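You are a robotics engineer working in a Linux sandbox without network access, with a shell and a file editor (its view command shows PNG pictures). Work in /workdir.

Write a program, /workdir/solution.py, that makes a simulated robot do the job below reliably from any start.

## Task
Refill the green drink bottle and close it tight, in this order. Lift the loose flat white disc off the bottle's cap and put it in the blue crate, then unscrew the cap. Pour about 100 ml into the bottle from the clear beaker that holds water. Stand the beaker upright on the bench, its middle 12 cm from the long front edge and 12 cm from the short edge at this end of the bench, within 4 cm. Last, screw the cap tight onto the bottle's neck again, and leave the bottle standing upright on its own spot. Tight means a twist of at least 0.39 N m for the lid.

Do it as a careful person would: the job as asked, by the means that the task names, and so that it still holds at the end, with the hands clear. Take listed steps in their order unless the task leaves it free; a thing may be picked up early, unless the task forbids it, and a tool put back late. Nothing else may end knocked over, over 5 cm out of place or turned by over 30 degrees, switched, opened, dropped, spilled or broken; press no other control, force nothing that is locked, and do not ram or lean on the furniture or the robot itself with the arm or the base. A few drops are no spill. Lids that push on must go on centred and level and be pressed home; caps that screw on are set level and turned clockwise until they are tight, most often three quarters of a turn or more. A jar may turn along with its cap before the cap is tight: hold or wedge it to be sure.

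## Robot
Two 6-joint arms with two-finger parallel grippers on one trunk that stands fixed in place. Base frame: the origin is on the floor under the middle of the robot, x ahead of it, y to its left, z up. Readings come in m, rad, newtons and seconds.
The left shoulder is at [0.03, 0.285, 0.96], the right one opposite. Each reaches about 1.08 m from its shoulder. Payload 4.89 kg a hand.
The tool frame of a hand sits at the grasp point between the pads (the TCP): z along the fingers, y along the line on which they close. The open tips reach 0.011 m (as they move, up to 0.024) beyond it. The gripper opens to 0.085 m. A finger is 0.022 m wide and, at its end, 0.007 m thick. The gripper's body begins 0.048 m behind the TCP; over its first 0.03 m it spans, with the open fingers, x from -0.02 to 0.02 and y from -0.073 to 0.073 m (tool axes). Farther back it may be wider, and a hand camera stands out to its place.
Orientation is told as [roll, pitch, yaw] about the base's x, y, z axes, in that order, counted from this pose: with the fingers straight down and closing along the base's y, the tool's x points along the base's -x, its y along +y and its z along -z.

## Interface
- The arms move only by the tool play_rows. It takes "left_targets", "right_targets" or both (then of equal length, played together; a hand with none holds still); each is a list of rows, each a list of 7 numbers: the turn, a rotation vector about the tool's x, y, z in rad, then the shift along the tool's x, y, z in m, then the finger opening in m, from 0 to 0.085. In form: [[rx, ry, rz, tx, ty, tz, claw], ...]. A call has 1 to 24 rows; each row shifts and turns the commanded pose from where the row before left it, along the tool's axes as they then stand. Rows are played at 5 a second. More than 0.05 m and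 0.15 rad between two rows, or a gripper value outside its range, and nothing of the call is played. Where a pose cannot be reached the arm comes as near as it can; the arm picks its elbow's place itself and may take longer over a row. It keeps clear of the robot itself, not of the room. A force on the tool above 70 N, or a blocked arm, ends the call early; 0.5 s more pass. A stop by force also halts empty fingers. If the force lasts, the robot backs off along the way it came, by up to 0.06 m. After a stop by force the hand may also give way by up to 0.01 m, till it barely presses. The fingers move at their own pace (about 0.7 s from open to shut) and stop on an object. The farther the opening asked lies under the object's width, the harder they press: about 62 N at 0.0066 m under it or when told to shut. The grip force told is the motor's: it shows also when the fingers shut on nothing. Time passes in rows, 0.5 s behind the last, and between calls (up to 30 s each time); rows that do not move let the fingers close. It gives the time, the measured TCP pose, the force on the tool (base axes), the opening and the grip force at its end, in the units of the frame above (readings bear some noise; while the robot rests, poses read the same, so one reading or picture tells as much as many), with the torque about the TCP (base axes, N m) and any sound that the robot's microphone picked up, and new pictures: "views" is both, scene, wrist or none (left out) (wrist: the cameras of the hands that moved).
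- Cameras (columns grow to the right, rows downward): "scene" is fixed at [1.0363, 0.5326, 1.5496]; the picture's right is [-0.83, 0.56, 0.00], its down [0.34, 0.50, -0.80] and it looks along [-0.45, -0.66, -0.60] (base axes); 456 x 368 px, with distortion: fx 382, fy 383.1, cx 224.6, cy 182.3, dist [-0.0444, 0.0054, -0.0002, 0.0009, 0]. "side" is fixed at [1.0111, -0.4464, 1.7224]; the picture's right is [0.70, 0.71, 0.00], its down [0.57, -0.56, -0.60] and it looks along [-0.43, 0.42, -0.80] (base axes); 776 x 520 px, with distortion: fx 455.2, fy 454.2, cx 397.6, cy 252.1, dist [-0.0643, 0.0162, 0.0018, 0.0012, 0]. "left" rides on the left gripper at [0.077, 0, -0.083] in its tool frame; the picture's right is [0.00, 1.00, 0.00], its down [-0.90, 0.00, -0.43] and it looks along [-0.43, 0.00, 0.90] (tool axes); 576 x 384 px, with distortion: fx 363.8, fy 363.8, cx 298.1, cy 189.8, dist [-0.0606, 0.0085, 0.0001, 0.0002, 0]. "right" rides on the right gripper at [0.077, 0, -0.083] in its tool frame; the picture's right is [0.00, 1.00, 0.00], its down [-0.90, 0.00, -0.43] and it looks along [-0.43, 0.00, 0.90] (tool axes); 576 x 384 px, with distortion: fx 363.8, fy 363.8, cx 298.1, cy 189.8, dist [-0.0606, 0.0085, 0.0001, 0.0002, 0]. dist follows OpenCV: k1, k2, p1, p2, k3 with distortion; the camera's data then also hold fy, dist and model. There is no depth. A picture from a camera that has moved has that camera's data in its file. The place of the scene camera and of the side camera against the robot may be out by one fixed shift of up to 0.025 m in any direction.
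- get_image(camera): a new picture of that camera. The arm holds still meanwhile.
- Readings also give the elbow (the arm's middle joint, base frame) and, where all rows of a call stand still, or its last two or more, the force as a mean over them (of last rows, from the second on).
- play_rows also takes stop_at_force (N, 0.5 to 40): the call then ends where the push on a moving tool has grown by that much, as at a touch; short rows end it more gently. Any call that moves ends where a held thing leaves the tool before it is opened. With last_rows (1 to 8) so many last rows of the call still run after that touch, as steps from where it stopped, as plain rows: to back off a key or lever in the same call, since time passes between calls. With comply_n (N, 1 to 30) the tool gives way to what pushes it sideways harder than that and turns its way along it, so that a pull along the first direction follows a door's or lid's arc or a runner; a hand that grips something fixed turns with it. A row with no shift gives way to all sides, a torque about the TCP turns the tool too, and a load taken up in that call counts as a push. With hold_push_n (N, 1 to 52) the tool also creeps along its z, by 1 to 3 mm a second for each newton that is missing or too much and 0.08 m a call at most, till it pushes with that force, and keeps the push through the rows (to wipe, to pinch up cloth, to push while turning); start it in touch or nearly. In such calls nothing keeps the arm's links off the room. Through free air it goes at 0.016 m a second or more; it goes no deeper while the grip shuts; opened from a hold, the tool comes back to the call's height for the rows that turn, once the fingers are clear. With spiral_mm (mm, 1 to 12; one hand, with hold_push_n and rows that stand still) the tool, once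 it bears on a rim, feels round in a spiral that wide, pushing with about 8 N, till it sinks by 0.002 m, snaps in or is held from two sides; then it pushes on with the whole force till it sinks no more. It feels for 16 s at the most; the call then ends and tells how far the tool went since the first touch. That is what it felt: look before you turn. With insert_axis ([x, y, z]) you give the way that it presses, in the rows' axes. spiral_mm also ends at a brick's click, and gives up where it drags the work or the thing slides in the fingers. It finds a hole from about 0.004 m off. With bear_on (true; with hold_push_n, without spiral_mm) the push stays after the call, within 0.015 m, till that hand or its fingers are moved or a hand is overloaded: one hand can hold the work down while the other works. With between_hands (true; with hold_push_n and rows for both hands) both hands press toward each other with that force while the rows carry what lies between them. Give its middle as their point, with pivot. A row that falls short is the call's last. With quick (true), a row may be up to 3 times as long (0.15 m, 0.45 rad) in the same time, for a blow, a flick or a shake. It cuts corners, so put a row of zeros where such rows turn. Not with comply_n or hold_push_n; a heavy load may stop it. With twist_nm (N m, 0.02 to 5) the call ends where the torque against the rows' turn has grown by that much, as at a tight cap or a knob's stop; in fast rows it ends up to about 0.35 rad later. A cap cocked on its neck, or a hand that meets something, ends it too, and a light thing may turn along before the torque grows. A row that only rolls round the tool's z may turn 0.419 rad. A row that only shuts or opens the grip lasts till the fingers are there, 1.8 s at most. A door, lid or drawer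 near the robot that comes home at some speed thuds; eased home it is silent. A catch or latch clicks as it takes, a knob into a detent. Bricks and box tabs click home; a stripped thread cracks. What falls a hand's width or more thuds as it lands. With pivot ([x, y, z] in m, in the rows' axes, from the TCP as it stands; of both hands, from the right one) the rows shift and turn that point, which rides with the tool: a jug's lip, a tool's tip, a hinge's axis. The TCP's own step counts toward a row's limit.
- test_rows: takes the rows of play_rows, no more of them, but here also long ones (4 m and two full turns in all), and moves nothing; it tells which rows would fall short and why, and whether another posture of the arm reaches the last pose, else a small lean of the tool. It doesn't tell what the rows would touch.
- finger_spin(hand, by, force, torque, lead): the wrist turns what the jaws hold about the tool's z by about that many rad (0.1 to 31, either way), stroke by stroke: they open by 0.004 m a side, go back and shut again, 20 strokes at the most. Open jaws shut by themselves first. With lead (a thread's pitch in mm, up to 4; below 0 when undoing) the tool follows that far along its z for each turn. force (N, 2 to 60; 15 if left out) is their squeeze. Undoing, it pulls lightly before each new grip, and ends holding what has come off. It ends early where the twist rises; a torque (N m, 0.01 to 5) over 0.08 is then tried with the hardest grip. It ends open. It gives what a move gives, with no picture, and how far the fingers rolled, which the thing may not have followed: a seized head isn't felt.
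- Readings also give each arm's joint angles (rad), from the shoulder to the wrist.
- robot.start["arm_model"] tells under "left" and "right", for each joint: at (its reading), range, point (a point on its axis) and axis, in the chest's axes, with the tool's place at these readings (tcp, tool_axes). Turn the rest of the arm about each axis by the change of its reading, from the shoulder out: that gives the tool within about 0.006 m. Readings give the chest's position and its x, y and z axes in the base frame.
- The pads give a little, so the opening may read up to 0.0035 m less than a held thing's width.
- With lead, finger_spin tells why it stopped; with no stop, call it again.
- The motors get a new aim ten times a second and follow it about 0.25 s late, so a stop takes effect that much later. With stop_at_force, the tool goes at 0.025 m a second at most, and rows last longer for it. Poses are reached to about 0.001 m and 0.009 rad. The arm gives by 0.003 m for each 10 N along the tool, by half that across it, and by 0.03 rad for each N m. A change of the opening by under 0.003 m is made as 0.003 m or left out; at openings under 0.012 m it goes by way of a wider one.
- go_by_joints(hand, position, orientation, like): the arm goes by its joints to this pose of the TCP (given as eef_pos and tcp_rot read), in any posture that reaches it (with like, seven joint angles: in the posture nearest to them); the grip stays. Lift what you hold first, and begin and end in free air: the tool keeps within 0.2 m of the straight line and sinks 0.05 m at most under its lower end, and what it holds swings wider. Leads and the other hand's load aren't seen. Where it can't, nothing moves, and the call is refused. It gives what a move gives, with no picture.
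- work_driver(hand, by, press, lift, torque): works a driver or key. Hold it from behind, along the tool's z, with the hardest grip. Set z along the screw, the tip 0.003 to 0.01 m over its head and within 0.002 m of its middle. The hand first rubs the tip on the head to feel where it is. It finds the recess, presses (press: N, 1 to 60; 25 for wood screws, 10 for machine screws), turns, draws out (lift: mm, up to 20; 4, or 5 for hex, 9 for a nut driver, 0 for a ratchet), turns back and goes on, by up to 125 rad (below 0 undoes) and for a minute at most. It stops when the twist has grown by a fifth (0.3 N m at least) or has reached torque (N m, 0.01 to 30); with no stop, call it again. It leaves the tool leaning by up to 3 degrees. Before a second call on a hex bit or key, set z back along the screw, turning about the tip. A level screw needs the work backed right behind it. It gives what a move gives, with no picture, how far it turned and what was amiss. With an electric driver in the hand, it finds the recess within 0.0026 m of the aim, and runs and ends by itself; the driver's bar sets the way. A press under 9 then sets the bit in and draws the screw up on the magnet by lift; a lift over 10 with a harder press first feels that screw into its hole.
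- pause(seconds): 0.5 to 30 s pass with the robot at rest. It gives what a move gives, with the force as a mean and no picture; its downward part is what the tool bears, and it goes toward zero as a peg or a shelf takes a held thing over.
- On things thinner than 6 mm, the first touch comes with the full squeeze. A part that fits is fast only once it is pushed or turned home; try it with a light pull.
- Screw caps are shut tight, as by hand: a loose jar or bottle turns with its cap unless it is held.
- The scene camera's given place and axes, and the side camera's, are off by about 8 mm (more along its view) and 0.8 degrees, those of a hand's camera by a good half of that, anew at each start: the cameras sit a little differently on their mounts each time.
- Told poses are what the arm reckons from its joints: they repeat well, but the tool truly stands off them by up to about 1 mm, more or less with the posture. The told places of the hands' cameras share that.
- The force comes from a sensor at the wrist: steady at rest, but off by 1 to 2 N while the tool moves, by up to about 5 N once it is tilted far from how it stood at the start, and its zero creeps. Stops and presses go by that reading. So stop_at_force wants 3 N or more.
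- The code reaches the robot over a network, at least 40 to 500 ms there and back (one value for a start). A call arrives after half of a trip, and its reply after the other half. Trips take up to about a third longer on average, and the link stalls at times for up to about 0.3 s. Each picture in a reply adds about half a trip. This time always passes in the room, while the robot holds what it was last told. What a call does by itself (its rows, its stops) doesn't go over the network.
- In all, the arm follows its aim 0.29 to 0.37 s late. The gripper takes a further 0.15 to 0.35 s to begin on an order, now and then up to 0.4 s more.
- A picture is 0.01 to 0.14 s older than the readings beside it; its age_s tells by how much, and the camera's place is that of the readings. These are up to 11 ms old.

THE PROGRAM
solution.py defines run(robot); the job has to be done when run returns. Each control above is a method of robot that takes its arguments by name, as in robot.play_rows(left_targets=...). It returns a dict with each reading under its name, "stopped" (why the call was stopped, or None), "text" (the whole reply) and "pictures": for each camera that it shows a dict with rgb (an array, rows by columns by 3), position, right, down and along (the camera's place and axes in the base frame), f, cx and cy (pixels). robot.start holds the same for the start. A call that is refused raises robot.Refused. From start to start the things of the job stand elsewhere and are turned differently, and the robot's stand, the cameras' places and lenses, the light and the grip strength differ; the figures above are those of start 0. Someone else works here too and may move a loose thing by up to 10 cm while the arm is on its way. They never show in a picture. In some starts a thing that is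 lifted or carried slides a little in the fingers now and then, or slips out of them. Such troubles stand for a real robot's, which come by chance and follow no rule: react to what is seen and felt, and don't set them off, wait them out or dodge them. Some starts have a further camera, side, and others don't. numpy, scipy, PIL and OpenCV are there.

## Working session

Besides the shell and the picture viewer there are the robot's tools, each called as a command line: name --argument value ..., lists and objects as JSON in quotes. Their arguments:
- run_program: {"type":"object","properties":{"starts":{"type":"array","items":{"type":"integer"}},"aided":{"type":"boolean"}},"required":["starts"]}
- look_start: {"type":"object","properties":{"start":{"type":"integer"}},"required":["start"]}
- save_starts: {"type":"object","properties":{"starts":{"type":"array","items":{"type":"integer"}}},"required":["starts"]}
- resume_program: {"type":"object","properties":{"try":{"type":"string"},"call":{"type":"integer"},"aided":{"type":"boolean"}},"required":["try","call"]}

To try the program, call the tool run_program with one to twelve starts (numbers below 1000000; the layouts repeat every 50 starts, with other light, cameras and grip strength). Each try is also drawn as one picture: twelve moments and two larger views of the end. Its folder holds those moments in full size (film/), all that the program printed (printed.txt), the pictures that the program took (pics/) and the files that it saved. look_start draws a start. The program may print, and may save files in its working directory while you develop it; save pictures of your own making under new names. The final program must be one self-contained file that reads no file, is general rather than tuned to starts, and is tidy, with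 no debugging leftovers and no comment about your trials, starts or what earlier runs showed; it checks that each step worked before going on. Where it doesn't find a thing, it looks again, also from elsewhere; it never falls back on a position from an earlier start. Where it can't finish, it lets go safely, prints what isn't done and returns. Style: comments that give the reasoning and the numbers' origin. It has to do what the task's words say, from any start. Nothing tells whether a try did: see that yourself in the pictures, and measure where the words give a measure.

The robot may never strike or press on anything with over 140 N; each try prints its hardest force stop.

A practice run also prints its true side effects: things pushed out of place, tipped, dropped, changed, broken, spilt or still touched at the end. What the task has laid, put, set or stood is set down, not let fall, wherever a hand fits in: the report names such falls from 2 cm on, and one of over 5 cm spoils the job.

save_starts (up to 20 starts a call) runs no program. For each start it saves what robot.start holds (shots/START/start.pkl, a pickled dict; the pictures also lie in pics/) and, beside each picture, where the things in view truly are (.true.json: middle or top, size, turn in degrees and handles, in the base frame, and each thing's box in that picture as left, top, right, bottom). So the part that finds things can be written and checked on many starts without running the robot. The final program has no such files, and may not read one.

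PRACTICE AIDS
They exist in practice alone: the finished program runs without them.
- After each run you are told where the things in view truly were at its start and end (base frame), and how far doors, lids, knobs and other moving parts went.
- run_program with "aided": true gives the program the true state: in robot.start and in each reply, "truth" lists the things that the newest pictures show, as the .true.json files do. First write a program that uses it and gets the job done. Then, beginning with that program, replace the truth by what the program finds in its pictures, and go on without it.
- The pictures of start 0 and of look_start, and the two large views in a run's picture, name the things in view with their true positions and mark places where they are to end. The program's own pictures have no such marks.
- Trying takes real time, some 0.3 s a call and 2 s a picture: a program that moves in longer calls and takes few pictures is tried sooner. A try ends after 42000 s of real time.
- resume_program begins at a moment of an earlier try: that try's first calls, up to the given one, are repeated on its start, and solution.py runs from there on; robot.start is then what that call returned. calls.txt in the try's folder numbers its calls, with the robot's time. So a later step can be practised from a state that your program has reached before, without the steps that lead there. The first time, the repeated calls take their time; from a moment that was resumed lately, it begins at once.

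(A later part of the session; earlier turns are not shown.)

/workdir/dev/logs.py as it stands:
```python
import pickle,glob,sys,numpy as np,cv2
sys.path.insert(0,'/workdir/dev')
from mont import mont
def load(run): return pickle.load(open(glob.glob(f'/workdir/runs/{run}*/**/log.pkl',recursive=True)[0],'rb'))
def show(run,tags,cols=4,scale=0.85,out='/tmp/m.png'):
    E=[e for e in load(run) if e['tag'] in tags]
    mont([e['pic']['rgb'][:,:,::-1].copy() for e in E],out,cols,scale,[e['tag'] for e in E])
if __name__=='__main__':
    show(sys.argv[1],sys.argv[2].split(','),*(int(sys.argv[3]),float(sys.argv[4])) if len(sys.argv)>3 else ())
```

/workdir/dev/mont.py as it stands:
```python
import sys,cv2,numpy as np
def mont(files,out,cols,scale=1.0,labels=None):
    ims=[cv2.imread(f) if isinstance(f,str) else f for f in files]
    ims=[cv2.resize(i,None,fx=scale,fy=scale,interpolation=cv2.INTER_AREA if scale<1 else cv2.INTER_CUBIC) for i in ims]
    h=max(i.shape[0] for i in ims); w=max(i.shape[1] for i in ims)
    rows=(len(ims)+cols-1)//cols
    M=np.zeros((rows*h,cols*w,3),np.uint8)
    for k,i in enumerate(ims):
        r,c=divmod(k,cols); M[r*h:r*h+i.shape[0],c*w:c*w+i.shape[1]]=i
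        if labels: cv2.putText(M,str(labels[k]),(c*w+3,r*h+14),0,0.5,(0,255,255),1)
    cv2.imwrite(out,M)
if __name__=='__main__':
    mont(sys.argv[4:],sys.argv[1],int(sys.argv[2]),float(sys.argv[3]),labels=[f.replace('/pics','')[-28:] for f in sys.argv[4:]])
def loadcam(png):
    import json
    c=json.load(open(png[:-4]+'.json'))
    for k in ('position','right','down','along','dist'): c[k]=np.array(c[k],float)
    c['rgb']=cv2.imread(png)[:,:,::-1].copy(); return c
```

```bash
cd /workdir && cat src/c_camera.py src/d_things.py
```

```text
# ---------------------------------------------------------------------------------------------
# Hand cameras. A camera sits some millimetres off its told place, more than a cap on a neck
# allows. It always sees its own fingers, though, so its true place is taken from them.
# ---------------------------------------------------------------------------------------------

CAMERA_AT = np.array([0.0769, 0, -0.0835])  # as told, in the tool frame
CAMERA_AXES = turn(Y * -math.asin(0.4302)) @ np.column_stack([Y, -X, Z])
CAMERA_SPREAD = [0.004] * 3 + [0.005] * 3  # m and rad, by the robot's description
# Edges of the fully open finger on the +y side (mm, tool frame): from, to, points, sign.
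FINGER_EDGES = [((11.4, 45.1, 7.3), (11.4, 48.6, 7.3), 6, -1),
                ((11.8, 48.7, 6.8), (11.8, 48.7, -0.2), 8, -1),
                ((-6.0, 42.8, 11.0), (7.0, 42.8, 11.0), 10, -1),
                ((-9.9, 42.3, -17.0), (-9.9, 42.3, 2.8), 14, -1),
                ((11.9, 48.8, -4.0), (11.9, 48.8, -24.4), 10, 1),
                ((12.0, 43.8, -24.4), (12.0, 43.8, 4.8), 14, 1),
                ((11.6, 48.6, -26.9), (11.6, 45.1, -26.9), 6, 1)]


def find_mount(picture):
    """The camera's true place and axes in the tool frame, from a picture of the open fingers."""
    told = View(picture, CAMERA_AT, CAMERA_AXES)
    fingers = joined([straight_edge(np.multiply(start, scale), np.multiply(end, scale), count,
                                    sign * way)
                      for way in (1, -1) for scale in [np.array([1, way, 1]) / 1000]
                      for start, end, count, sign in FINGER_EDGES])
    shift = search(lambda shifts, blur: edge_score(
        told, fingers._replace(points=fingers.points - shifts[:, None]), 0.1, blur),
        [0.014, 0.012, 0.02], [0.002, 0.002, 0.002], blur=2)

    def mount(error):
        return CAMERA_AT + error[:3], turn(error[3:]) @ CAMERA_AXES

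    error, found = fit(lambda error: (told.placed(*mount(error)), fingers),
                       np.r_[shift, 0, 0, 0], CAMERA_SPREAD, reaches=(4, 2.5, 1.5))
    return mount(error) if found > 0.7 else None


def hand_view(picture, mount, gap):
    """A hand camera's picture as a view in the base frame; in_tool is the same in the tool frame."""
    view = View(picture, *mount)
    tip = 0.024 - 0.013 * (gap / 0.085) ** 2  # the tips swing forward as they close
    inner = gap / 2 - 0.001
    for way in (1, -1):
        pad = [(x, y, z) for x in (-0.012, 0.013) for y in (inner, inner + 0.009)
               for z in (tip + 0.001, tip - 0.04)]
        links = [(x, y, z) for x in (-0.012, 0.016) for y, z in (
            (inner + 0.004, tip - 0.022), (inner + 0.018, tip - 0.04), (inner + 0.04, -0.05),
            (0.012 + 0.3 * inner, -0.05), (inner, tip - 0.04))]
        for part in (pad, links):
            view.hide(np.array(part) * [1, way, 1])
    told_axes = np.column_stack([picture["right"], picture["down"], picture["along"]])
    axes = Rotation.from_matrix(told_axes @ CAMERA_AXES.T).as_matrix()
    tcp = np.array(picture["position"]) - axes @ CAMERA_AT
    in_base = view.placed(tcp + axes @ mount[0], axes @ mount[1])
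    in_base.in_tool = view
    return in_base


# ---------------------------------------------------------------------------------------------
# The things. Heights are above a thing's own foot; the sizes were measured in close pictures.
# ---------------------------------------------------------------------------------------------

BENCH = 0.78  # height of the bench top
BOTTLE_HEIGHT = 0.225
CAP_HEIGHT = 0.016
CAP_SEAT = 0.212  # the tight cap's lower edge on the bottle
BEAKER_HEIGHT = 0.122
CRATE_HALF = np.array([0.1125, 0.15])
CRATE_HEIGHT = 0.10

DISC = [Ring(0.011, 0.038, 0, 360, 44, -1), Ring(0.0107, 0.033, 110, 250, 16, 1),
        Ring(0.0109, 0.0333, -70, 70, 12, 1), Ring(0.004, 0.0073, 0, 360, 12, -1)]
LABEL = [Ring(0.1637, 0.030, -60, 60, 10, -1), Ring(0.1288, 0.0323, -65, 65, 14, 1),
         Ring(0.0905, 0.0323, -65, 65, 14, -1), Ring(0.047, 0.0325, -60, 60, 12, 1),
         Wall(0.05, 0.032, 0.15, 0.032, 12), Wall(0.168, 0.0285, 0.196, 0.0187, 6)]
BOTTLE = LABEL + [Ring(0.2284, 0.0188, 0, 360, 30), Wall(0.213, 0.019, 0.226, 0.019, 4)]
COVERED_BOTTLE = LABEL + [ring._replace(height=ring.height + CAP_SEAT + CAP_HEIGHT)
                          for ring in DISC]
CAP = [Ring(0.0150, 0.0187, 80, 280, 28, 1), Ring(0.0155, 0.0184, -70, 70, 16),
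       Ring(0.0, 0.0192, -60, 60, 16, 1)]
CAP_TOP = [Ring(0.0155, 0.0184, 0, 360, 48)]
BEAKER = [Ring(0.1205, 0.046, 0, 360, 60), Ring(0.004, 0.0403, -70, 70, 16, 1),
          Wall(0.008, 0.0406, 0.11, 0.043, 16, 1)]
GLASS = [Ring(0.114, 0.0395, 0, 360, 48, -1), Ring(0.114, 0.036, 0, 360, 48, 1)]
# Seen from the hand that holds them. The grip squeezes the label's rings slightly out of round.
HELD_LABEL = [Ring(0.1605, 0.0286, -50, 50, 16, -1), Ring(0.1677, 0.026, 100, 260, 30, 1),
              Ring(0.0467, 0.0319, 150, 210, 14, -1), Ring(0.2075, 0.0179, -70, 30, 16, 1)]
HELD_OPEN_BOTTLE = HELD_LABEL + [Ring(0.2098, 0.0175, 80, 280, 24), Ring(0.2098, 0.0153, -80, 30, 14),
                                 Ring(0.211, 0.0137, 100, 260, 20),
                                 Ring(0.2086, 0.0137, 120, 240, 16, -1)]
HELD_SHUT_BOTTLE = HELD_LABEL + [Ring(0.2117, 0.019, -70, 70, 20),
                                 Wall(0.213, 0.019, 0.224, 0.019, 10)]
HELD_CAP = [Ring(0.0148, 0.0186, 120, 240, 24), Ring(0.0144, 0.0187, -50, 60, 14, -1),
            Ring(-0.0008, 0.0189, -65, 70, 28)]
HELD_BEAKER = [Ring(0.1206, 0.0457, 0, 360, 96), Ring(0.1219, 0.0438, -40, 20, 16),
               Ring(0.0036, 0.0403, -70, 70, 20), Wall(0.008, 0.0406, 0.08, 0.0421, 20)]
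WATER_RADIUS = 0.0395


def find_standing(view, shape, near, reach, least):
    """A round thing that stands upright within reach of near, at the same height; or None."""
    level = np.mean([part.height for part in shape if isinstance(part, Ring)])
    middle = near + level * Z
    step = 4 * np.linalg.norm(middle - view.position) / view.focal[0]  # four pixels
    place = find_round(view, shape, middle, [reach, reach, 0, 0, 0], [step, step, 0, 0, 0],
                       [1, 1, 1e-4, 1e-4, 1e-4], level=level)
    return place.foot if place.found >= least else None


def find_corner(view):
    """The bench's corner: its front edge runs along -y from there, its short edge along +x."""
    middle = view.on_level(view.centre, BENCH)

    def edges(shift, lengths=(0.2, 0.3)):
        corner = middle + shift @ [X, Y]
        return joined([straight_edge(corner, corner - lengths[0] * Y, 40, -1),
                       straight_edge(corner + lengths[1] * X, corner, 40, -1)])

    def score(shifts, blur):
        # Both edges have to end at the corner.
        beyond = edges(shifts, (-0.1, -0.1))
        return (edge_score(view, edges(shifts), 0.25, blur)
                - 0.5 * edge_score(view, beyond._replace(signs=-beyond.signs), 0.25, blur))

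    guess = search(score, [0.45, 0.45], [0.008, 0.008], blur=2)
    shift, found = fit(lambda shift: (view, edges(shift)), guess, [1, 1])
    return middle + shift @ [X, Y] if found > 0.55 else None


class Crate:
    """The crate's place. Its axes are so turned that the half without bags lies towards +y."""

    def __init__(self, x, y, yaw):
        self.middle, self.axes = np.array([x, y, BENCH]), turn(yaw * Z)

    def points(self, shares_x, shares_y, heights):
        local = [(x * CRATE_HALF[0], y * CRATE_HALF[1], z)
                 for x in shares_x for y in shares_y for z in heights]
        return self.middle + np.array(local) @ self.axes.T

    def corners(self):
        return self.points((-1, 1), (-1, 1), (0, CRATE_HEIGHT))

    def distance(self, point):
        """How far a point lies outside the walls, on the level; below zero inside."""
        beyond = np.abs((point - self.middle) @ self.axes)[:2] - CRATE_HALF
        return np.linalg.norm(np.maximum(beyond, 0)) + min(beyond.max(), 0)


def find_crate(view):
    """Fits the box's outline to that of the largest blue patch; None if they don't agree."""
    red, green, blue = np.moveaxis(view.rgb + BLACK, -1, 0)
    is_blue = ((blue > 1.45 * red) & (blue > 1.3 * green)).astype(np.uint8)
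    patches = cv2.findContours(is_blue, cv2.RETR_EXTERNAL, cv2.CHAIN_APPROX_SIMPLE)[0]
    if not patches:
        return None
    hull = cv2.convexHull(max(patches, key=cv2.contourArea))
    seen = cv2.fillConvexPoly(np.zeros_like(is_blue), hull, 1)

    def mismatch(values):
        corners = view.project(Crate(*values).corners())
        drawn = cv2.fillConvexPoly(np.zeros_like(seen),
                                   cv2.convexHull((corners * 16).astype(np.int32)), 1, shift=4)
        return ((drawn != seen) * view.free).sum() / (seen * view.free).sum().clip(1)

    x, y, _ = view.on_level(hull[:, 0].mean(0), BENCH + CRATE_HEIGHT / 2)
    best = min((minimize(mismatch, [x, y, yaw], method="Nelder-Mead", options=dict(
        initial_simplex=[x, y, yaw] + np.vstack([np.zeros(3), np.diag([0.03, 0.03, 0.2])]),
        xatol=1e-3, fatol=1e-3)) for yaw in np.radians([0, 45, 90, 135])), key=lambda r: r.fun)
    both_ways = [Crate(*best.x), Crate(*best.x + [0, 0, math.pi])]
    halves = [view.project(crate.points(np.linspace(-0.6, 0.6, 5), (0.2, 0.4, 0.6), [0.08]))
              for crate in both_ways]
    if best.fun > 0.12 or min(view.shows(half).mean() for half in halves) < 0.5:
        return None
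    return both_ways[np.argmax([sample(is_blue, half)[view.shows(half)].mean() for half in halves])]


def find_water(view, beaker):
    """The water's depth in the upright beaker, by the far edge of its surface; or None."""
    edge = [Ring(0, WATER_RADIUS, 100, 260, 40, 1)]
    place = find_round(view, edge, beaker.foot + 0.06 * beaker.axis, [0, 0, 0.04, 0, 0],
                       [0, 0, 0.001, 0, 0], [1e-4, 1e-4, 1, 1e-4, 1e-4], full=0.1)
    return (place.foot - beaker.foot) @ beaker.axis if place.found > 0.55 else None


def find_held(view, shape, expected, level):
    """Where a thing gripped at this level sits in the tool frame. It can slide and swivel
    between the pads, but hardly move along the line on which they close."""
    across = unit(np.cross(Y, expected.axis))
    axes = np.column_stack([across, np.cross(expected.axis, across), expected.axis])
    return find_round(view.in_tool, shape, expected.foot + level * expected.axis,
                      [0.014, 0, 0.012, 0.27, 0], [0.002, 0.002, 0.002, 0.03, 0.02],
                      [0.01, 0.0015, 0.01, 0.15, 0.02], axes, level)
```

```bash
cd /workdir && cat src/e_arm.py && cat dev/hooks.py dev/exp.py dev/v.py
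```

```text
# ---------------------------------------------------------------------------------------------
# Arms
# ---------------------------------------------------------------------------------------------

OPEN = 0.085


class Failure(Exception):
    """A step has failed for good."""


class Setback(Failure):
    """A thing has moved, slipped or not been seen; the step may be tried again."""


def aiming(target, yaw, dip, distance, camera_up=False):
    """The tool's pose at which its camera looks at target from this distance."""
    axes = tool_axes(yaw, dip, camera_up)
    return target - axes @ (CAMERA_AT + distance * CAMERA_AXES[:, 2]), axes


class Arm:
    def __init__(self, robot, hand):
        self.robot, self.hand, self.opening = robot, hand, OPEN
        self.read(robot.start)
        self.mount = find_mount(robot.start["pictures"][hand])
        self.load = None  # the name of what the hand holds
        self.held = None  # and its place in the tool frame

    def read(self, reply):
        self.position = np.array(reply[self.hand + "_eef_pos"])
        self.axes = Rotation.from_euler("xyz", reply[self.hand + "_tcp_rot"]).as_matrix() @ DOWNWARD
        self.gap = reply[self.hand + "_finger_gap"]
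        return reply

    def look(self):
        picture = self.robot.get_image(camera=self.hand)["pictures"][self.hand]
        if self.mount is None and self.opening == OPEN:
            self.mount = find_mount(picture)
        return hand_view(picture, self.mount or (CAMERA_AT, CAMERA_AXES), self.gap)

    def rows(self, poses):
        rows, (position, axes) = [], (self.position, self.axes)
        for next_position, next_axes in poses:
            rows.append([*turn_vector(axes.T @ next_axes).tolist(),
                         *((next_position - position) @ axes).tolist(), self.opening])
            position, axes = next_position, next_axes
        return rows

    def reaches(self, *poses):
        reply = self.robot.test_rows(**{self.hand + "_targets": self.rows(poses)})
        return "every row is in reach" in reply["text"]

    def play(self, rows, **options):
        """Plays rows; true if the touch or twist asked for in the options has ended them."""
        reply = self.robot.play_rows(**{self.hand + "_targets": rows}, views="none", **options)
        reason = self.read(reply)["stopped"]
        if reason and "left the tool" in reason:
            load, self.load = self.load, None
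            raise Setback(f"the {load} has slipped out of the fingers")
        if reason and not options:
            raise Setback(f"the {self.hand} arm was stopped: {reason}")
        return bool(reason)

    def move(self, position=None, axes=None, step=0.045, swing=0.14, **options):
        """A straight move with soft ends; step (m) and swing (rad) bound a row. True at a touch."""
        position = self.position if position is None else np.array(position, float)
        axes = self.axes if axes is None else axes

        def way(share=1):
            shift = share * (position - self.position)
            rotation = share * turn_vector(self.axes.T @ axes)
            count = max(np.linalg.norm(shift) / step, np.linalg.norm(rotation) / swing, 1)
            return shift, rotation, math.ceil(count)

        for calls_left in range(math.ceil(way()[2] / 18), 0, -1):
            shift, rotation, count = way(1 / calls_left)
            if count > 22:
                break
            shares = np.cumsum(np.convolve(np.ones(count), np.ones(min(count, 3))))
            if self.play(self.rows([(self.position + share * shift, self.axes @ turn(share * rotation))
                                    for share in shares / shares[-1]]), **options):
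                return True
        if np.linalg.norm(position - self.position) > 0.025:
            raise Setback(f"the {self.hand} arm can't reach {position.round(2)}")
        return False

    def place(self, position, axes, **pace):
        """A move, and a correction for what a loaded arm falls short by."""
        self.move(position, axes, **pace)
        if np.linalg.norm(position - self.position) > 0.0007:
            self.move(position, axes, **pace)

    def rise(self, height, step=0.03):
        if self.position[2] < height:
            self.move(at_height(self.position, height), step=step)

    def feel(self, position, force=8):
        """A slow move that ends at a touch; true if there was one."""
        return self.move(position, step=0.005, stop_at_force=force)

    def grip(self, opening):
        self.opening = opening
        self.play(self.rows([(self.position, self.axes)] * 2))

    def take(self, load, foot, opening, widths):
        """Shuts on the upright thing at foot, and checks that the gap lies between the widths."""
        self.grip(opening)
        if not widths[0] < self.gap < widths[1]:
            raise Setback(f"the fingers have missed the {load}")
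        self.load = load
        self.held = Place((foot - self.position) @ self.axes, Z @ self.axes)

    def release(self, opening):
        self.load = None
        self.grip(opening)

    def measure(self, shape, level):
        """Looks how the load sits in the fingers now; true if it was seen."""
        place = find_held(self.look(), shape, self.held, level)
        if place.found > 0.5:
            self.held = place
        return place.found > 0.5

    def load_at(self, level):
        """The point on the load's axis at this level above its foot."""
        return self.position + self.axes @ (self.held.foot + level * self.held.axis)

    def carrying(self, level, point, axes, axis=Z):
        """The pose, close to axes, that brings the load's point at this level to point and sets
        the load's axis along axis."""
        now = axes @ self.held.axis
        axes = turn(unit(np.cross(now, axis) + 1e-12) * math.acos(min(now @ axis, 1))) @ axes
        return point - axes @ (self.held.foot + level * self.held.axis), axes

    def weight(self):
        """The downward force on the hand."""
        return -self.read(self.robot.pause(seconds=1.5))[self.hand + "_mean force"][2]


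# ---- development hooks
import pickle,os,traceback,sys
np.set_printoptions(precision=1,suppress=True,linewidth=200)
LOG=[]; LINES=[]; CLOCK=[0]
def say(*a): LINES.append(f'{CLOCK[0]:6.1f} '+' '.join(str(x) for x in a))
print=say
def _things(r): 
    t=r.get('truth'); return [] if t is None else t['things'] if isinstance(t,dict) else t
def _who():
    f=sys._getframe(2); n=[]
    while f:
        if isinstance(f.f_locals.get('self'),Job) and f.f_code.co_name not in('work','with_left','with_right'): n.append(f.f_code.co_name)
        f=f.f_back
    return '/'.join(n[::-1])
NAMES={'disc':('plastic lid',.074,.0055),'bottle':('drink bottle',.064,.1125),'cap':('lid',.038,.008),'beaker':('beaker',.092,.061)}
def _true(key):
    n,s,dz=NAMES[key]
    for t in LOG[-1]['truth']:
        if t['name']==n and abs(t['size'][0]-s)<.003: return t,dz
    return None,dz
class Spy:
    def __init__(s,robot): s._r=robot; s.start=robot.start
    def __getattr__(s,k):
        def call(**kw):
            r=getattr(s._r,k)(**kw)
            if 'clock' in r: CLOCK[0]=r['clock']
            h='right' if 'right_targets' in kw or kw.get('hand')=='right' else 'left'
            if r.get('stopped') or 'hold_push_n' in kw or k=='finger_spin': say('  ',_who(),k,{a:b for a,b in kw.items() if 'targets' not in a and a!='views'},str(r.get('stopped'))[:60],'p',np.array(r[h+'_eef_pos'])*1000,'F',r[h+'_ft_force'],'M',r[h+'_moment'][2],r.get('fingers rolled',''))
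            for l in r.get('text','').split('\n'):
                if 'sound' in l or 'heard' in l or 'spiral' in l: say('   SOUND',l[:150])
            if k=='get_image': LOG.append(dict(tag=_who(),cam=kw['camera'],pic=r['pictures'][kw['camera']],truth=_things(r),clock=CLOCK[0]))
            return r
        return call
_look=Arm.look
def look(s):
    v=_look(s); LOG[-1].update(p=s.position,R=s.axes,gap=s.gap,hand=s.hand,held=s.held and tuple(s.held),load=s.load); return v
Arm.look=look
_measure=Arm.measure
def measure(s,shape,level):
    old=s.held; ok=_measure(s,shape,level); t,dz=_true(s.load)
    say('   held',LOG[-1]['tag'],s.load,ok,round(s.held.found,2),'moved',(s.held.foot+level*s.held.axis-old.foot-level*old.axis)*1000,np.degrees(s.held.axis-old.axis),*(('err',(s.load_at(dz)-t['centre'])*1000,'tilt',round(math.degrees(math.acos(min(1,(s.axes@s.held.axis)[2]))),1),t['tilt']) if t else ())); return ok
Arm.measure=measure
_fs=find_standing
def find_standing(view,shape,near,reach,least):
    r=_fs(view,shape,near,reach,least); nm=[k for k,v in globals().items() if v is shape and k.isupper()][0]
    key={'DISC':'disc','COVERED_BOTTLE':'bottle','BOTTLE':'bottle','LABEL':'bottle','CAP':'cap','CAP_TOP':'cap','BEAKER':'beaker'}.get(nm); t,dz=_true(key) if key else (None,0)
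    say('   find',LOG[-1]['tag'],nm,None if r is None else (r+dz*Z-t['centre'])*1000 if t else r*1000,round(FOUND[0],2)); return r
FOUND=[0]; _fr=find_round
def find_round(*a,**k):
    p=_fr(*a,**k); FOUND[0]=p.found; return p
_stroke=Job.stroke
def stroke(s,mouth,amount):
    w=s.water; r=_stroke(s,mouth,amount); say('POURED',round(r,1),'of',round(amount),'water',round(w),'onset',round(tilt_for(w),1),'offset',s.arm_offset*1000)
    s.right.look(); s.left.look(); return r
Job.stroke=stroke
def exp_id():
    for i in range(100):
        try: os.mkdir(f'/tmp/expids/{i}'); return i
        except FileExistsError: pass
_run=run
def run(robot):
    import builtins
    if EXP: k=exp_id(); POUR.update(EXP[k%len(EXP)]); say('EXP',k,EXP[k%len(EXP)])
    for c,p in robot.start['pictures'].items(): LOG.append(dict(tag='start',cam=c,pic=p,truth=_things(robot.start),gap=.085))
    try: _run(Spy(robot))
    except Exception: say('CRASH',traceback.format_exc())
    pickle.dump(LOG,open('log.pkl','wb')); open('log.txt','w').write('\n'.join(LINES)+'\n')
    builtins.print('\n'.join(l[:200] for l in LINES if not l[7:].startswith('  ')))
EXP=[dict(lean=0,head=8,rows=11,beyond=.003),dict(lean=20,head=8,rows=11,beyond=.004),dict(lean=25,head=4,rows=19,beyond=.007)]
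import sys,pickle,glob,os,time; sys.path.insert(0,'/workdir/dev')
for f in sorted(glob.glob('/workdir/src/[a-d]_*.py')): exec(compile(open(f).read(),f,'exec'))
from mont import mont
from logs import load
np.set_printoptions(precision=2,suppress=True,linewidth=200)
RUNS=['017_start19','017_start33','017_start44']+[f'018_start{k}' for k in (0,1,2,3,4,5,6,7,8,9,10,12)]
def loadrun(r):
    return pickle.load(open(glob.glob(f'/workdir/runs/{r}/**/log.pkl',recursive=True)[0],'rb'))
_C={}
def run_data(r):
    if r not in _C:
        L=loadrun(r); f=f'/tmp/mount_{r}.pkl'
        if not os.path.exists(f): pickle.dump({e['cam']:find_mount(e['pic']) for e in L if e['tag']=='start' and e['cam'] in('left','right')},open(f,'wb'))
        _C[r]=L,pickle.load(open(f,'rb'))
    return _C[r]
SIZES={'plastic lid':0.074,'lid':0.038}
def tr(e,name):
    for t in e['truth']:
        if t['name']==name and abs(t['size'][0]-SIZES.get(name,t['size'][0]))<0.002: return t
def views(tags,cam=None,runs=None):
    for r in runs or RUNS:
        L,M=run_data(r)
        for e in L:
            if e['tag'] in tags.split(',') and e['cam'] in M and cam in (None,e['cam']):
                e['run']=r; yield e,hand_view(e['pic'],M[e['cam']],e['gap'])
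def draw(v,edges=None,scale=2,crop=True,gamma=0.7,pad=25,rgb=None):
    im=cv2.resize((255*(np.clip(v.rgb,0,255)[:,:,::-1]/255.)**gamma).astype(np.uint8),None,fx=scale,fy=scale,interpolation=cv2.INTER_CUBIC)
    if edges is None: return im
    px=v.project(edges.points)
    for uv,ok in zip(px,v.shows(px)): cv2.circle(im,tuple(((uv+.5)*scale).astype(int)),1,(0,0,255) if ok else (255,0,0),-1)
    if crop:
        a=np.maximum((px.min(0)-pad)*scale,0).astype(int); b=((px.max(0)+pad)*scale).astype(int); im=im[a[1]:b[1],a[0]:b[0]]
    return im
def ringmap(items,h0,h1,r1,px=0.00025,r0=0.0):
    H=np.arange(h1,h0,-px); Rr=np.arange(r0,r1,px); out=np.zeros((len(H),len(Rr),3))
    for v,o,ax in items:
        for c,arcs in enumerate([[(-40,40)],[(60,120),(-120,-60)],[(140,220)]]):
            e=round_edges([Ring(0,1,a,b,12//len(arcs)) for a,b in arcs],o,ax,v.position); sp=e.points-o
            P=o+H[:,None,None,None]*ax+Rr[None,:,None,None]*sp
            p,n=v.trace(Edges(P,e.tangents,None)); p=p.reshape(len(H),-1,2); n=n.reshape(len(H),-1,2)
            s=sum(sample(v.slopes(1)[k],p)*n[...,k,None] for k in (0,1))
            s=np.clip(np.sqrt((s**2).mean(-1))/0.06,0,1)*v.shows(p); out[:,:,c]+=s.reshape(len(H),len(Rr),-1).mean(-1)
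    im=(255*np.clip(out/len(items),0,1)**1.5).astype(np.uint8)[:,:,::-1].copy(); im=cv2.resize(im,None,fx=2,fy=2)
    for h in np.arange(math.ceil(h0*100)/100,h1,0.01):
        y=int((h1-h)/px*2); im[y,::4]=255; cv2.putText(im,f'{h*1000:.0f}',(0,y-2),0,0.35,(255,255,255))
    for r in np.arange(0.01,r1,0.01): im[::4,max(0,int((r-r0)/px*2))]=255
    return im
def tune(shape,items,spread,rounds=4,prior=0.001,verbose=True):
    """items: (view, foot, axis); refines ring sizes with poses held near the truth"""
    shape=list(shape); Q=[np.zeros(5) for _ in items]; S0=list(shape)
    def frame(ax):
        a=unit(np.cross(ax,[.3,.5,.1])); return np.column_stack([a,np.cross(ax,a),ax])
    def ed(sh,it,q):
        v,o,ax=it[:3]; F=frame(ax); lv=it[3] if len(it)>3 else 0; a=unit(ax+F[:,:2]@q[3:]); return round_edges(sh,o+lv*ax+F@q[:3]-lv*a,a,v.position)
    def upd(p,d): return p._replace(height=p.height+d[0],radius=p.radius+d[1]) if isinstance(p,Ring) else p._replace(low_radius=p.low_radius+d[0],high_radius=p.high_radius+d[1])
    D=np.zeros((len(shape),2))
    for k,it in enumerate(items):
        F=frame(it[2]); P=find_round(it[0],shape,it[1]+it[3]*it[2],[.002]*3+[.0]*2,[.001]*3+[.015]*2,spread,F,it[3]); Q[k]=np.r_[F.T@(P.foot+it[3]*(P.axis-it[2])-it[1]),(F.T@P.axis)[:2]]
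    for rd in range(rounds):
        Q=[fit(lambda q:(it[0],ed(shape,it,q)),q,spread,(3,2) if rd==0 else (2,))[0] for it,q in zip(items,Q)]
        M=[nearest_edges(it[0],ed(shape,it,q),4 if rd==0 else 2) for it,q in zip(items,Q)]
        Qc=np.array(Q)-np.median(Q,0); k=0; rep=[]
        for j,p in enumerate(S0):
            n=p.count*(1 if isinstance(p,Ring) else 2); sl=slice(k,k+n); k+=n
            def r(d,QQ=Qc): return np.array([((it[0].project(ed([upd(p,d)],it,q).points)-m[0][sl])*m[1][sl]).sum(1) for it,q,m in zip(items,QQ,M)])
            W=np.array([m[2][sl] for m in M]); sh=np.array([it[0].shows(m[0][sl]) for it,m in zip(items,M)])
            if rd<rounds-1: D[j]=least_squares(lambda d:np.r_[(r(d)*W).ravel()/.4/math.sqrt(len(items)),d/prior],D[j],loss='soft_l1',x_scale=1e-3).x; shape[j]=upd(p,D[j])
            else:
                R=r(D[j],Q); hit=(abs(R)<1)&(W>.2); per=hit.sum(1)/np.maximum(sh.sum(1),1)
                print('  ',type(p).__name__,np.round([x*1000 for x in shape[j][:2 if isinstance(p,Ring) else 4]],1),shape[j][2 if isinstance(p,Ring) else 4:],'shown %.2f hit %.2f (min %.2f) w %.2f'%(sh.mean(),hit.sum()/max(sh.sum(),1),per.min(),W.sum()/max(sh.sum(),1)),''.join(str(min(9,int(10*x))) for x in hit.mean(0)))
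        if rd<rounds-1: Q=list(Qc)
    print('  pose sd',np.std(Q,0)*1000,'max',np.abs(Q).max(0)*1000)
    return [draw(it[0],ed(shape,it,q)) for it,q in zip(items,Q)]
def items(tags,name,dz,cam=None,level=0,maxtilt=1): return [(v,np.array(tr(e,name)['centre'])-dz*Z,Z,level) for e,v in views(tags,cam) if tr(e,name) and tr(e,name)['tilt']<maxtilt]
def shots(cam,n=50):
    import json
    for s in range(n):
        st=pickle.load(open(f'/workdir/shots/{s}/start.pkl','rb')); p=st['pictures'][cam]; T=[]
        for f in glob.glob(f'/workdir/shots/{s}/**/*.true.json',recursive=True):
            j=json.load(open(f)); T+=j['things'] if isinstance(j,dict) else j
        yield dict(truth=T,run=s),hand_view(p,find_mount(p),0.085)
```

```bash
cd /workdir && cat src/f_job.py
```

```text
# ---------------------------------------------------------------------------------------------
# Pouring
# ---------------------------------------------------------------------------------------------

AMOUNT = 100  # ml
BEAKER_FLOOR = 0.004
LIP_RADIUS = 0.046
LIP_FLARE = 0.003  # the lip stands out from the wall by this much
NECK_RADIUS = 0.015
POUR = dict(lean=0, head=8, rows=11, beyond=0.003, clear=0.003, trim=0, late=0.0)


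def volume_at(tilt):
    """The ml that the beaker keeps at this tilt (degrees), summed over slices across it."""
    offsets = np.linspace(-WATER_RADIUS, WATER_RADIUS, 201)
    depths = BEAKER_HEIGHT - BEAKER_FLOOR - (offsets + WATER_RADIUS) * math.tan(math.radians(tilt))
    widths = 2 * np.sqrt(np.maximum(WATER_RADIUS ** 2 - offsets ** 2, 0))
    return 1e6 * (np.maximum(depths, 0) * widths).sum() * (offsets[1] - offsets[0])


def tilt_for(volume):
    """The tilt at which this many ml reach the lip."""
    tilts = np.linspace(88, 0, 177)
    return np.interp(volume, [volume_at(tilt) for tilt in tilts], tilts)


# ---------------------------------------------------------------------------------------------
# The job. The bottle's spot is out of the left hand's reach, so the right hand holds the bottle
# in front of the robot while the left hand works the cap and the beaker.
# ---------------------------------------------------------------------------------------------

MOUTH = np.array([0.58, 0.10, 1.15])  # both hands reach it, and the bottle clears the crate
BOTTLE_YAW, BOTTLE_DIP = 35, 18  # from the right shoulder outward, the wrist above the crate
BOTTLE_AXES = tool_axes(BOTTLE_YAW, BOTTLE_DIP, camera_up=True)
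BOTTLE_GRIP = 0.142  # on the label, just under the shoulder
PINCH_SIDE = -50  # the left hand pours square to the right one, so that they don't meet
PINCH_LEVEL = 0.11
LEFT_REST = np.array([0.45, 0.30, 1.22]), tool_axes(0, 90)
RIGHT_REST = np.array([0.54, -0.22, 1.08])


def repeat(step, recover, times=4):
    for _ in range(times - 1):
        try:
            return step()
        except Setback as setback:
            print(f"Trying again: {setback}.")
            recover()
    return step()


def look_for(name, arm, stations, find):
    """Looks from one pose after another until find makes something of the view."""
    for pose in stations:
        arm.move(*pose)
        found = find(arm.look())
        if found is not None:
            return found
    raise Failure(f"the {name} is nowhere to be seen")


def close_in(name, arm, shape, foot, grasp, offsets, least=0.6):
    """Goes in to the pose grasp(foot) by way of the offsets from it, and looks at each of them,
    since somebody may move the thing meanwhile. Gives the foot as last seen."""
    for offset in offsets:
        position, axes = grasp(foot)
        arm.move(position + offset, axes, step=0.035)
        seen = find_standing(arm.look(), shape, foot, 0.02, least)
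        if seen is None or np.linalg.norm(seen - foot) > 0.015:
            raise Setback(f"the {name} isn't where it was seen")
        foot = seen
    position, axes = grasp(foot)
    arm.move(position + offsets[-1], axes)
    if arm.feel(position):
        raise Setback(f"the hand has touched something on its way to the {name}")
    return foot


def set_down(arm, foot, axes, force, opening):
    """Stands the load upright at foot; it is let go only once the bench bears it."""
    position, axes = arm.carrying(0, foot, axes)
    arm.place(position + 0.02 * Z, axes, step=0.025)
    if not arm.feel(position - 0.015 * Z, force) or arm.load_at(0)[2] > foot[2] + 0.008:
        raise Setback(f"the {arm.load} hasn't met the bench where it should")
    arm.release(opening)


def pinch_axes(side):
    """One finger inside the beaker's wall and one outside, on the side with this heading. The
    hand leans out by 6 degrees, since the pads lie on the wall and on its flared lip."""
    return turn(np.cross(Z, heading(side)) * math.radians(6)) @ tool_axes(side + 90, 90)


class Job:
    def __init__(self, robot):
        self.robot = robot
        self.left, self.right = Arm(robot, "left"), Arm(robot, "right")
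        self.corner = self.crate = self.glass = None
        self.bottle = self.beaker = self.cap = None  # their feet, as last seen standing
        self.water = None  # ml in the beaker
        self.arm_offset = np.zeros(3)  # the bottle's mouth by the left camera, less by the right

    # ----- the bench

    def above(self, arm):
        """Poses from which a hand sees this end of the bench."""
        middle = np.array([0.72, 0.14 if arm is self.left else -0.12, BENCH])
        return [aiming(middle + [x, y, 0], 0, 90, distance) for x, y, distance in (
            (0, 0, 0.57), (0.12, 0.06, 0.52), (-0.08, 0.08, 0.57), (0.1, -0.08, 0.57))]

    def bare(self, view):
        return view.hide(self.crate.corners())

    def survey(self):
        self.crate = look_for("crate", self.right, self.above(self.right), find_crate)
        self.right.move([0.5, -0.3, 1.25])
        self.corner = look_for("bench's corner", self.left, self.above(self.left),
                               lambda view: find_corner(self.bare(view)))
        self.locate_beaker()
        self.left.move(*LEFT_REST)

    def locate_beaker(self):
        def find(view):
            middle = self.corner + [0.25, -0.25, 0]
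            glass = find_standing(self.bare(view), GLASS, middle, 0.25, 0.75)
            self.glass = self.glass if glass is None else glass
            return find_standing(view, BEAKER, middle, 0.25, 0.55)

        self.beaker = look_for("beaker", self.left, self.above(self.left), find)

    def goal(self):
        """12 cm from both edges. A rail stands out 18 mm from the front edge; as either may be
        meant, the measure is taken from between them."""
        return self.corner + [0.12 - 0.009, -0.12, 0]

    def room(self, point):
        """The distance from point to the crate or the empty glass."""
        to_glass = 1 if self.glass is None else np.linalg.norm((point - self.glass)[:2]) - 0.04
        return min(self.crate.distance(point), to_glass)

    def back_off(self, arm):
        """Opens an empty hand and draws it back; lifts a loaded one."""
        if arm.load is None:
            pinching = arm.opening < 0.015 or arm.opening == 0.035
            arm.grip(0.035 if pinching else OPEN)
            arm.move(arm.position - 0.07 * arm.axes[:, 2] + 0.01 * Z, step=0.02)
            arm.grip(OPEN)
        arm.rise(1.1)

    # ----- the disc

    def pick_disc(self):
        arm = self.right

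        def find(view):
            covered = find_standing(view, COVERED_BOTTLE, at_height(view.position, BENCH) + 0.3 * X,
                                    0.3, 0.6)
            if covered is not None:
                self.bottle = covered
                on_cap = find_standing(view, DISC, covered + (CAP_SEAT + CAP_HEIGHT) * Z, 0.03, 0.75)
                if on_cap is not None:
                    return on_cap
            if self.bottle is not None:  # it has been dropped
                return find_standing(view, DISC, self.bottle, 0.3, 0.75)

        stations = [aiming(np.array([x, y, 0.9]), 10, 75, 0.45)
                    for x, y in ((0.84, -0.1), (0.76, -0.13), (0.86, 0), (0.86, -0.2))]
        foot = look_for("disc", arm, stations, find)
        # A slanted hand reaches the far bottle; on the bench the tips have to stay above the top.
        axes, short = (tool_axes(22, 62), 0.003) if foot[2] > BENCH + 0.1 else (tool_axes(22, 80), 0.0115)
        foot = close_in("disc", arm, DISC, foot,
                        lambda foot: (foot + 0.0055 * Z - short * axes[:, 2], axes),
                        [0.02 * Z - 0.1 * axes[:, 2], -0.04 * axes[:, 2]], least=0.7)
        arm.take("disc", foot, 0.071, (0.072, 0.079))  # 3 mm under its width: a light grip
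        arm.move(arm.position + 0.06 * Z, step=0.015)

    def disc_to_crate(self):
        arm = self.right
        if arm.load is None:
            self.pick_disc()
        arm.rise(1.15)
        self.crate = look_for("crate", arm, self.above(arm), lambda view: find_crate(view.hide(
            arm.load_at(0.005) + grid([0.04, 0.04, 0.012], [0.04, 0.04, 0.012]))))
        # The hand goes in along the free half, a little off its middle to leave the camera room.
        along, across = self.crate.axes[:, 0], self.crate.axes[:, 1]
        along = along if along @ heading(30) > 0 else -along
        spot = self.crate.middle + 0.058 * across + 0.03 * along
        arm.move(at_height(spot, 1.1), tool_axes(bearing(along), 85), step=0.035)
        arm.move(at_height(spot, BENCH + 0.17), step=0.03)
        if not arm.feel(at_height(spot, BENCH), 5) or arm.position[2] > BENCH + 0.04:
            raise Setback("the disc hasn't reached the crate's floor")
        arm.release(OPEN)
        arm.rise(1.05)
        laid = find_standing(arm.look(), DISC, at_height(spot, BENCH + 0.004), 0.1, 0.6)
        if laid is None or self.crate.distance(laid) > 0:
            raise Failure("the disc isn't seen in the crate")

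    # ----- the bottle

    def pick_bottle(self):
        arm, along = self.right, BOTTLE_AXES[:, 2]
        station = np.array([0.65, -0.25, 1.15])
        if arm.axes[2, 0] < 0.5:
            # The wrist turns over, so that the camera rides on top and sees the bottle's neck.
            arm.move([0.6, -0.3, 1.2])
            arm.read(self.robot.go_by_joints(
                hand="right", position=station.tolist(), like=[0.1, 0.4, 0, 1.8, 0.6, -1.2, 0],
                orientation=Rotation.from_matrix(BOTTLE_AXES @ DOWNWARD).as_euler("xyz").tolist()))
        stations = [(station + shift, BOTTLE_AXES)
                    for shift in (0, [-0.04, 0.1, 0], [0.06, -0.06, -0.03], [-0.1, -0.05, 0])]
        foot = look_for("bottle", arm, stations,
                        lambda view: find_standing(view, BOTTLE, self.bottle, 0.25, 0.65))
        self.bottle = close_in("bottle", arm, BOTTLE, foot,
                               lambda foot: (foot + BOTTLE_GRIP * Z - 0.006 * along, BOTTLE_AXES),
                               [0.03 * Z - 0.13 * along, 0.01 * Z - 0.06 * along])
        arm.grip(0.065)
        # The thin wall gives; this opening presses with about 45 N, which the cap's twist needs.
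        arm.take("bottle", self.bottle, 0.047, (0.05, 0.066))
        arm.move(arm.position + 0.15 * Z, step=0.02)

    def present_bottle(self, shape, lean=0):
        """Brings the bottle's mouth to its place, leaning by so many degrees towards the beaker.
        The bottle may slide as it is carried, so it is measured until it has been found there."""
        arm = self.right
        tip = turn(np.cross(Z, heading(PINCH_SIDE)) * math.radians(lean))

        def pose():
            return arm.carrying(BOTTLE_HEIGHT, MOUTH, tip @ BOTTLE_AXES, tip @ Z)

        position, axes = pose()
        if np.linalg.norm(position - arm.position) > 0.12 and arm.position[1] < RIGHT_REST[1] + 0.03:
            arm.move(position - 0.1 * heading(BOTTLE_YAW) + 0.04 * heading(BOTTLE_YAW + 90), axes,
                     step=0.03, swing=0.08)
        for _ in range(4):
            arm.place(*pose(), step=0.025, swing=0.06)
            if not arm.measure(shape, BOTTLE_GRIP):
                raise Failure("the bottle isn't seen in the fingers")
            if (np.linalg.norm(arm.load_at(BOTTLE_HEIGHT) - MOUTH) < 0.0015
                    and (arm.axes @ arm.held.axis) @ tip @ Z > math.cos(0.02)):
                break
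        return arm.load_at(BOTTLE_HEIGHT) + self.arm_offset

    def park_bottle(self):
        """Out of the left hand's way, by a path that bends round the beaker."""
        arm = self.right
        arm.move(arm.position - 0.1 * heading(BOTTLE_YAW) + 0.04 * heading(BOTTLE_YAW + 90),
                 step=0.025)
        arm.move(RIGHT_REST, BOTTLE_AXES, step=0.03, swing=0.08)

    def stand_bottle(self, shape=HELD_SHUT_BOTTLE):
        arm, along = self.right, BOTTLE_AXES[:, 2]
        arm.move(*arm.carrying(0, self.bottle + 0.15 * Z, BOTTLE_AXES), step=0.03)
        arm.move(*arm.carrying(0, self.bottle + 0.03 * Z, BOTTLE_AXES), step=0.025)
        arm.measure(shape, BOTTLE_GRIP)
        set_down(arm, self.bottle, BOTTLE_AXES, 4, OPEN)
        arm.move(arm.position - 0.06 * along + 0.01 * Z, step=0.015)
        arm.move(arm.position - 0.07 * along + 0.04 * Z)
        stood = find_standing(arm.look(), BOTTLE if shape is HELD_SHUT_BOTTLE else LABEL,
                              self.bottle, 0.03, 0.6)
        if stood is None:
            raise Failure("the bottle isn't seen upright on its spot")

    # ----- the cap

    def spin(self, **how):
        reply = self.left.read(self.robot.finger_spin(hand="left", **how))
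        return reply["stopped"] or ""

    def unscrew(self):
        arm = self.left
        seat = self.present_bottle(HELD_SHUT_BOTTLE) + (CAP_SEAT - BOTTLE_HEIGHT) * Z - self.arm_offset
        arm.opening = 0.055
        stations = [(seat + 0.075 * Z, tool_axes(yaw, 90)) for yaw in (-60, -30, 0)]
        foot = look_for("cap", arm, stations,
                        lambda view: find_standing(view, CAP_TOP, seat, 0.008, 0.6))
        self.arm_offset = foot - seat
        arm.place(foot + 0.045 * Z, tool_axes(-60, 90))
        if arm.feel(foot + CAP_GRIP * Z):
            raise Setback("the fingers have landed on the cap")
        arm.take("cap", foot, 0.02, (0.034, 0.041))
        if not any("come off" in self.spin(by=-12, force=40, lead=-4) for _ in range(3)):
            arm.load = None
            raise Setback("the cap hasn't come off")
        arm.grip(0.02)
        arm.move(arm.position + 0.05 * Z, step=0.012)
        if not 0.034 < arm.gap < 0.041:
            arm.load = None
            raise Setback("the cap isn't in the fingers")

    def lay_cap(self):
        """On the bench's bare front part, as far as can be from all else and from the goal."""
        arm = self.left

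        def room(point):
            inside = min(point[0] - self.corner[0], self.corner[1] - point[1])
            return min(self.room(point), inside, *(np.linalg.norm(point - other) - 0.06
                                                   for other in (self.beaker, self.goal())))

        spots = self.corner + [0.16, -0.16, 0] + grid([0.16, 0.16, 0], [0.01, 0.01, 0])
        self.cap = max((spot for spot in spots if spot[0] < 0.84), key=room)
        arm.move(at_height(self.cap, 1.1), tool_axes(40, 90), step=0.035)
        arm.move(*arm.carrying(0, self.cap + 0.06 * Z, tool_axes(40, 90)), step=0.035)
        arm.measure(HELD_CAP, CAP_HEIGHT / 2)
        set_down(arm, self.cap, tool_axes(40, 90), 4, 0.055)
        arm.rise(1.0)

    def pick_cap(self):
        arm = self.left
        arm.rise(1.05)
        arm.opening = 0.055
        stations = [(at_height(self.cap, 1.05), tool_axes(0, 90))] + self.above(arm)
        foot = look_for("cap", arm, stations,
                        lambda view: find_standing(self.bare(view), CAP, self.cap, 0.25, 0.8))
        self.cap = close_in("cap", arm, CAP, foot, lambda foot: (foot + CAP_GRIP * Z, tool_axes(0, 90)),
                            [0.16 * Z, 0.05 * Z], least=0.7)
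        arm.take("cap", self.cap, 0.02, (0.034, 0.041))
        arm.move(arm.position + 0.2 * Z, step=0.03)

    def seat_cap(self):
        """Sets the cap level on the neck; it slips 10 mm over it before the threads meet."""
        arm, axes = self.left, tool_axes(100, 90)
        if arm.load is None:
            if self.right.position[1] > RIGHT_REST[1] + 0.03:
                self.park_bottle()
            self.pick_cap()
        arm.rise(1.2)
        arm.move(MOUTH + [0.03, 0.1, 0.06], step=0.035)
        arm.move(MOUTH + 0.06 * Z, axes)
        mouth = self.present_bottle(HELD_OPEN_BOTTLE)
        arm.place(*arm.carrying(0, mouth + 0.012 * Z, axes), step=0.015)
        arm.measure(HELD_CAP, CAP_HEIGHT / 2)
        arm.place(*arm.carrying(0, mouth + 0.004 * Z, axes))

        def depth():
            return (mouth - arm.load_at(0))[2]

        arm.feel(arm.position - 0.02 * Z, 4)
        if depth() < 0.006:
            arm.play(arm.rows([(arm.position, arm.axes)] * 4), hold_push_n=8, spiral_mm=4)
        if depth() < 0.006:
            raise Setback("the cap hasn't slipped over the neck")
        # The first half turn is made in one grip, under a light push, to start the thread.
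        arm.play([[0, 0, 0.175, 0, 0, 0, arm.opening]] * 16, hold_push_n=6, twist_nm=0.15)

    def tighten(self):
        arm = self.left
        arm.load = None
        for _ in range(3):
            self.spin(by=8, force=30, lead=4, torque=0.55)
            # Tight is what stands a twist well over 0.39 N m without turning on.
            arm.grip(0.02)
            tight = arm.play([[0, 0, 0.02, 0, 0, 0, arm.opening]] * 10, twist_nm=0.5)
            if tight:
                break
        arm.grip(0.055)
        arm.move(arm.position + 0.04 * Z)
        arm.move(*LEFT_REST)
        if not tight or not self.right.measure(HELD_SHUT_BOTTLE, BOTTLE_GRIP):
            raise Failure("the cap isn't tight")

    # ----- the beaker

    def pinch_side(self, foot):
        """The side nearest to the pouring one at which the hand has room and reach."""
        for side in sorted(range(-170, 11, 15), key=lambda side: abs(side - PINCH_SIDE)):
            position, axes = self.pinch(foot, side)
            if self.room(foot + 0.06 * heading(side)) > 0.035 and self.left.reaches(
                    (position + 0.14 * Z, axes), (position, axes)):
                return side
        raise Failure("there is no room for the hand at the beaker's rim")

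    @staticmethod
    def pinch(foot, side):
        return foot + 0.0412 * heading(side) + (BEAKER_HEIGHT - 0.006) * Z, pinch_axes(side)

    def pick_beaker(self):
        """The beaker is as wide as the gripper opens, so it is pinched by its wall."""
        arm = self.left
        arm.opening = OPEN
        self.locate_beaker()
        side = self.pinch_side(self.beaker)
        arm.opening = 0.035
        self.beaker = close_in("beaker", arm, BEAKER, self.beaker, lambda foot: self.pinch(foot, side),
                               [0.13 * Z, 0.05 * Z], least=0.55)
        arm.grip(0.012)
        arm.take("beaker", self.beaker, 0, (0.003, 0.011))
        view = arm.look()
        beaker = find_held(view, HELD_BEAKER, arm.held, PINCH_LEVEL)
        depth = find_water(view, Place(arm.position + arm.axes @ beaker.foot, arm.axes @ beaker.axis))
        if beaker.found < 0.5 or depth is None:
            arm.load = None
            raise Setback("the water isn't seen in the beaker")
        self.water = 1e6 * math.pi * WATER_RADIUS ** 2 * (depth - BEAKER_FLOOR)
        arm.move(arm.position + 0.14 * Z, step=0.015)

    def tilted(self, tilt, lip):
        """The left hand's pose with the beaker at this tilt and the lowest point of its rim at lip."""
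        tip = turn(np.cross(heading(PINCH_SIDE), Z) * math.radians(tilt))
        return self.left.carrying(BEAKER_HEIGHT, lip + LIP_RADIUS * tip @ heading(PINCH_SIDE),
                                  tip @ pinch_axes(PINCH_SIDE), tip @ Z)

    def over_mouth(self, mouth, tilt, beyond, clear):
        """The lip this far beyond the mouth's middle, the wall this clear of the neck's near rim."""
        lean = turn(np.cross(Z, heading(PINCH_SIDE)) * math.radians(POUR["lean"]))
        angle = math.radians(tilt + POUR["lean"])
        height = (clear - LIP_FLARE + (NECK_RADIUS + beyond) * math.cos(angle)) / math.sin(angle)
        return self.tilted(tilt, mouth + lean @ (max(height, 0.001) * Z - beyond * heading(PINCH_SIDE)))

    def stroke(self, mouth, amount):
        arm, p = self.left, POUR
        first, last = tilt_for(self.water), tilt_for(self.water - amount)
        arm.place(*self.over_mouth(mouth, first - 5, p["beyond"], p["clear"]), step=0.006, swing=0.04)
        before = self.right.weight()
        flow = np.linspace(first, last + p["trim"], p["rows"]) + p["head"]
        tilts = [(first - 5 + flow[0]) / 2, *flow]
        poses = [self.over_mouth(mouth, tilt, p["beyond"], p["clear"]) for tilt in tilts]
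        poses += [self.over_mouth(mouth, flow[-1] - back, p["beyond"] + p["late"], p["clear"])
                  for back in (8, 15, 19, 21)]
        arm.play(arm.rows(poses))
        poured = (self.right.weight() - before) / 0.00981
        self.water -= poured
        return poured

    def pour(self):
        arm, side = self.left, heading(PINCH_SIDE)
        arm.move(*self.tilted(0, MOUTH + 0.09 * side - 0.08 * Z), step=0.025, swing=0.1)
        arm.move(*self.tilted(25, MOUTH + 0.07 * side + 0.025 * Z), step=0.02, swing=0.06)
        arm.measure(HELD_BEAKER, PINCH_LEVEL)
        mouth = self.present_bottle(HELD_OPEN_BOTTLE, POUR["lean"])
        arm.move(*self.tilted(32, mouth + 0.02 * side + 0.04 * Z), step=0.012, swing=0.05)
        arm.move(*self.over_mouth(mouth, tilt_for(self.water) - 9, POUR["beyond"], 0.012),
                 step=0.008, swing=0.05)
        if not arm.measure(HELD_BEAKER, PINCH_LEVEL):
            raise Failure("the beaker isn't seen in the fingers")
        self.poured = self.stroke(mouth, AMOUNT)
        arm.move(*self.tilted(32, mouth + 0.02 * side + 0.045 * Z), step=0.012, swing=0.06)
        arm.move(*self.tilted(25, mouth + 0.07 * side + 0.03 * Z), step=0.015, swing=0.06)
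        self.park_bottle()
        arm.move(*self.tilted(0, MOUTH + 0.09 * side - 0.08 * Z), step=0.02, swing=0.06)

    def stand_beaker(self):
        arm, goal = self.left, self.goal()
        if arm.load is None:
            self.pick_beaker()
        axes = pinch_axes(self.pinch_side(goal))
        arm.move(*arm.carrying(0, goal + 0.15 * Z, axes), step=0.025, swing=0.1)
        arm.move(*arm.carrying(0, goal + 0.035 * Z, axes), step=0.025)
        arm.measure(HELD_BEAKER, PINCH_LEVEL)
        set_down(arm, goal, axes, 3, 0.035)
        arm.move(arm.position + 0.06 * Z, step=0.02)
        self.beaker = find_standing(arm.look(), BEAKER, goal, 0.02, 0.5)
        if self.beaker is None:
            raise Setback("the beaker isn't seen upright at its goal")

    # ----- all of it

    def work(self):
        def with_left(step):
            return repeat(step, lambda: self.back_off(self.left))

        def with_right(step):
            return repeat(step, lambda: self.back_off(self.right))

        self.survey()
        with_right(self.disc_to_crate)
        with_right(self.pick_bottle)
        with_left(self.unscrew)
        self.park_bottle()
        self.lay_cap()
        with_left(self.pick_beaker)
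        self.pour()
        with_left(self.stand_beaker)
        with_left(self.seat_cap)
        self.tighten()
        self.stand_bottle()


CAP_GRIP = 0.022  # the TCP above the cap's lower edge: the fingertips end level with it


def run(robot):
    job = Job(robot)
    try:
        job.work()
    except Failure as failure:
        print(f"Not finished: {failure}.")
```

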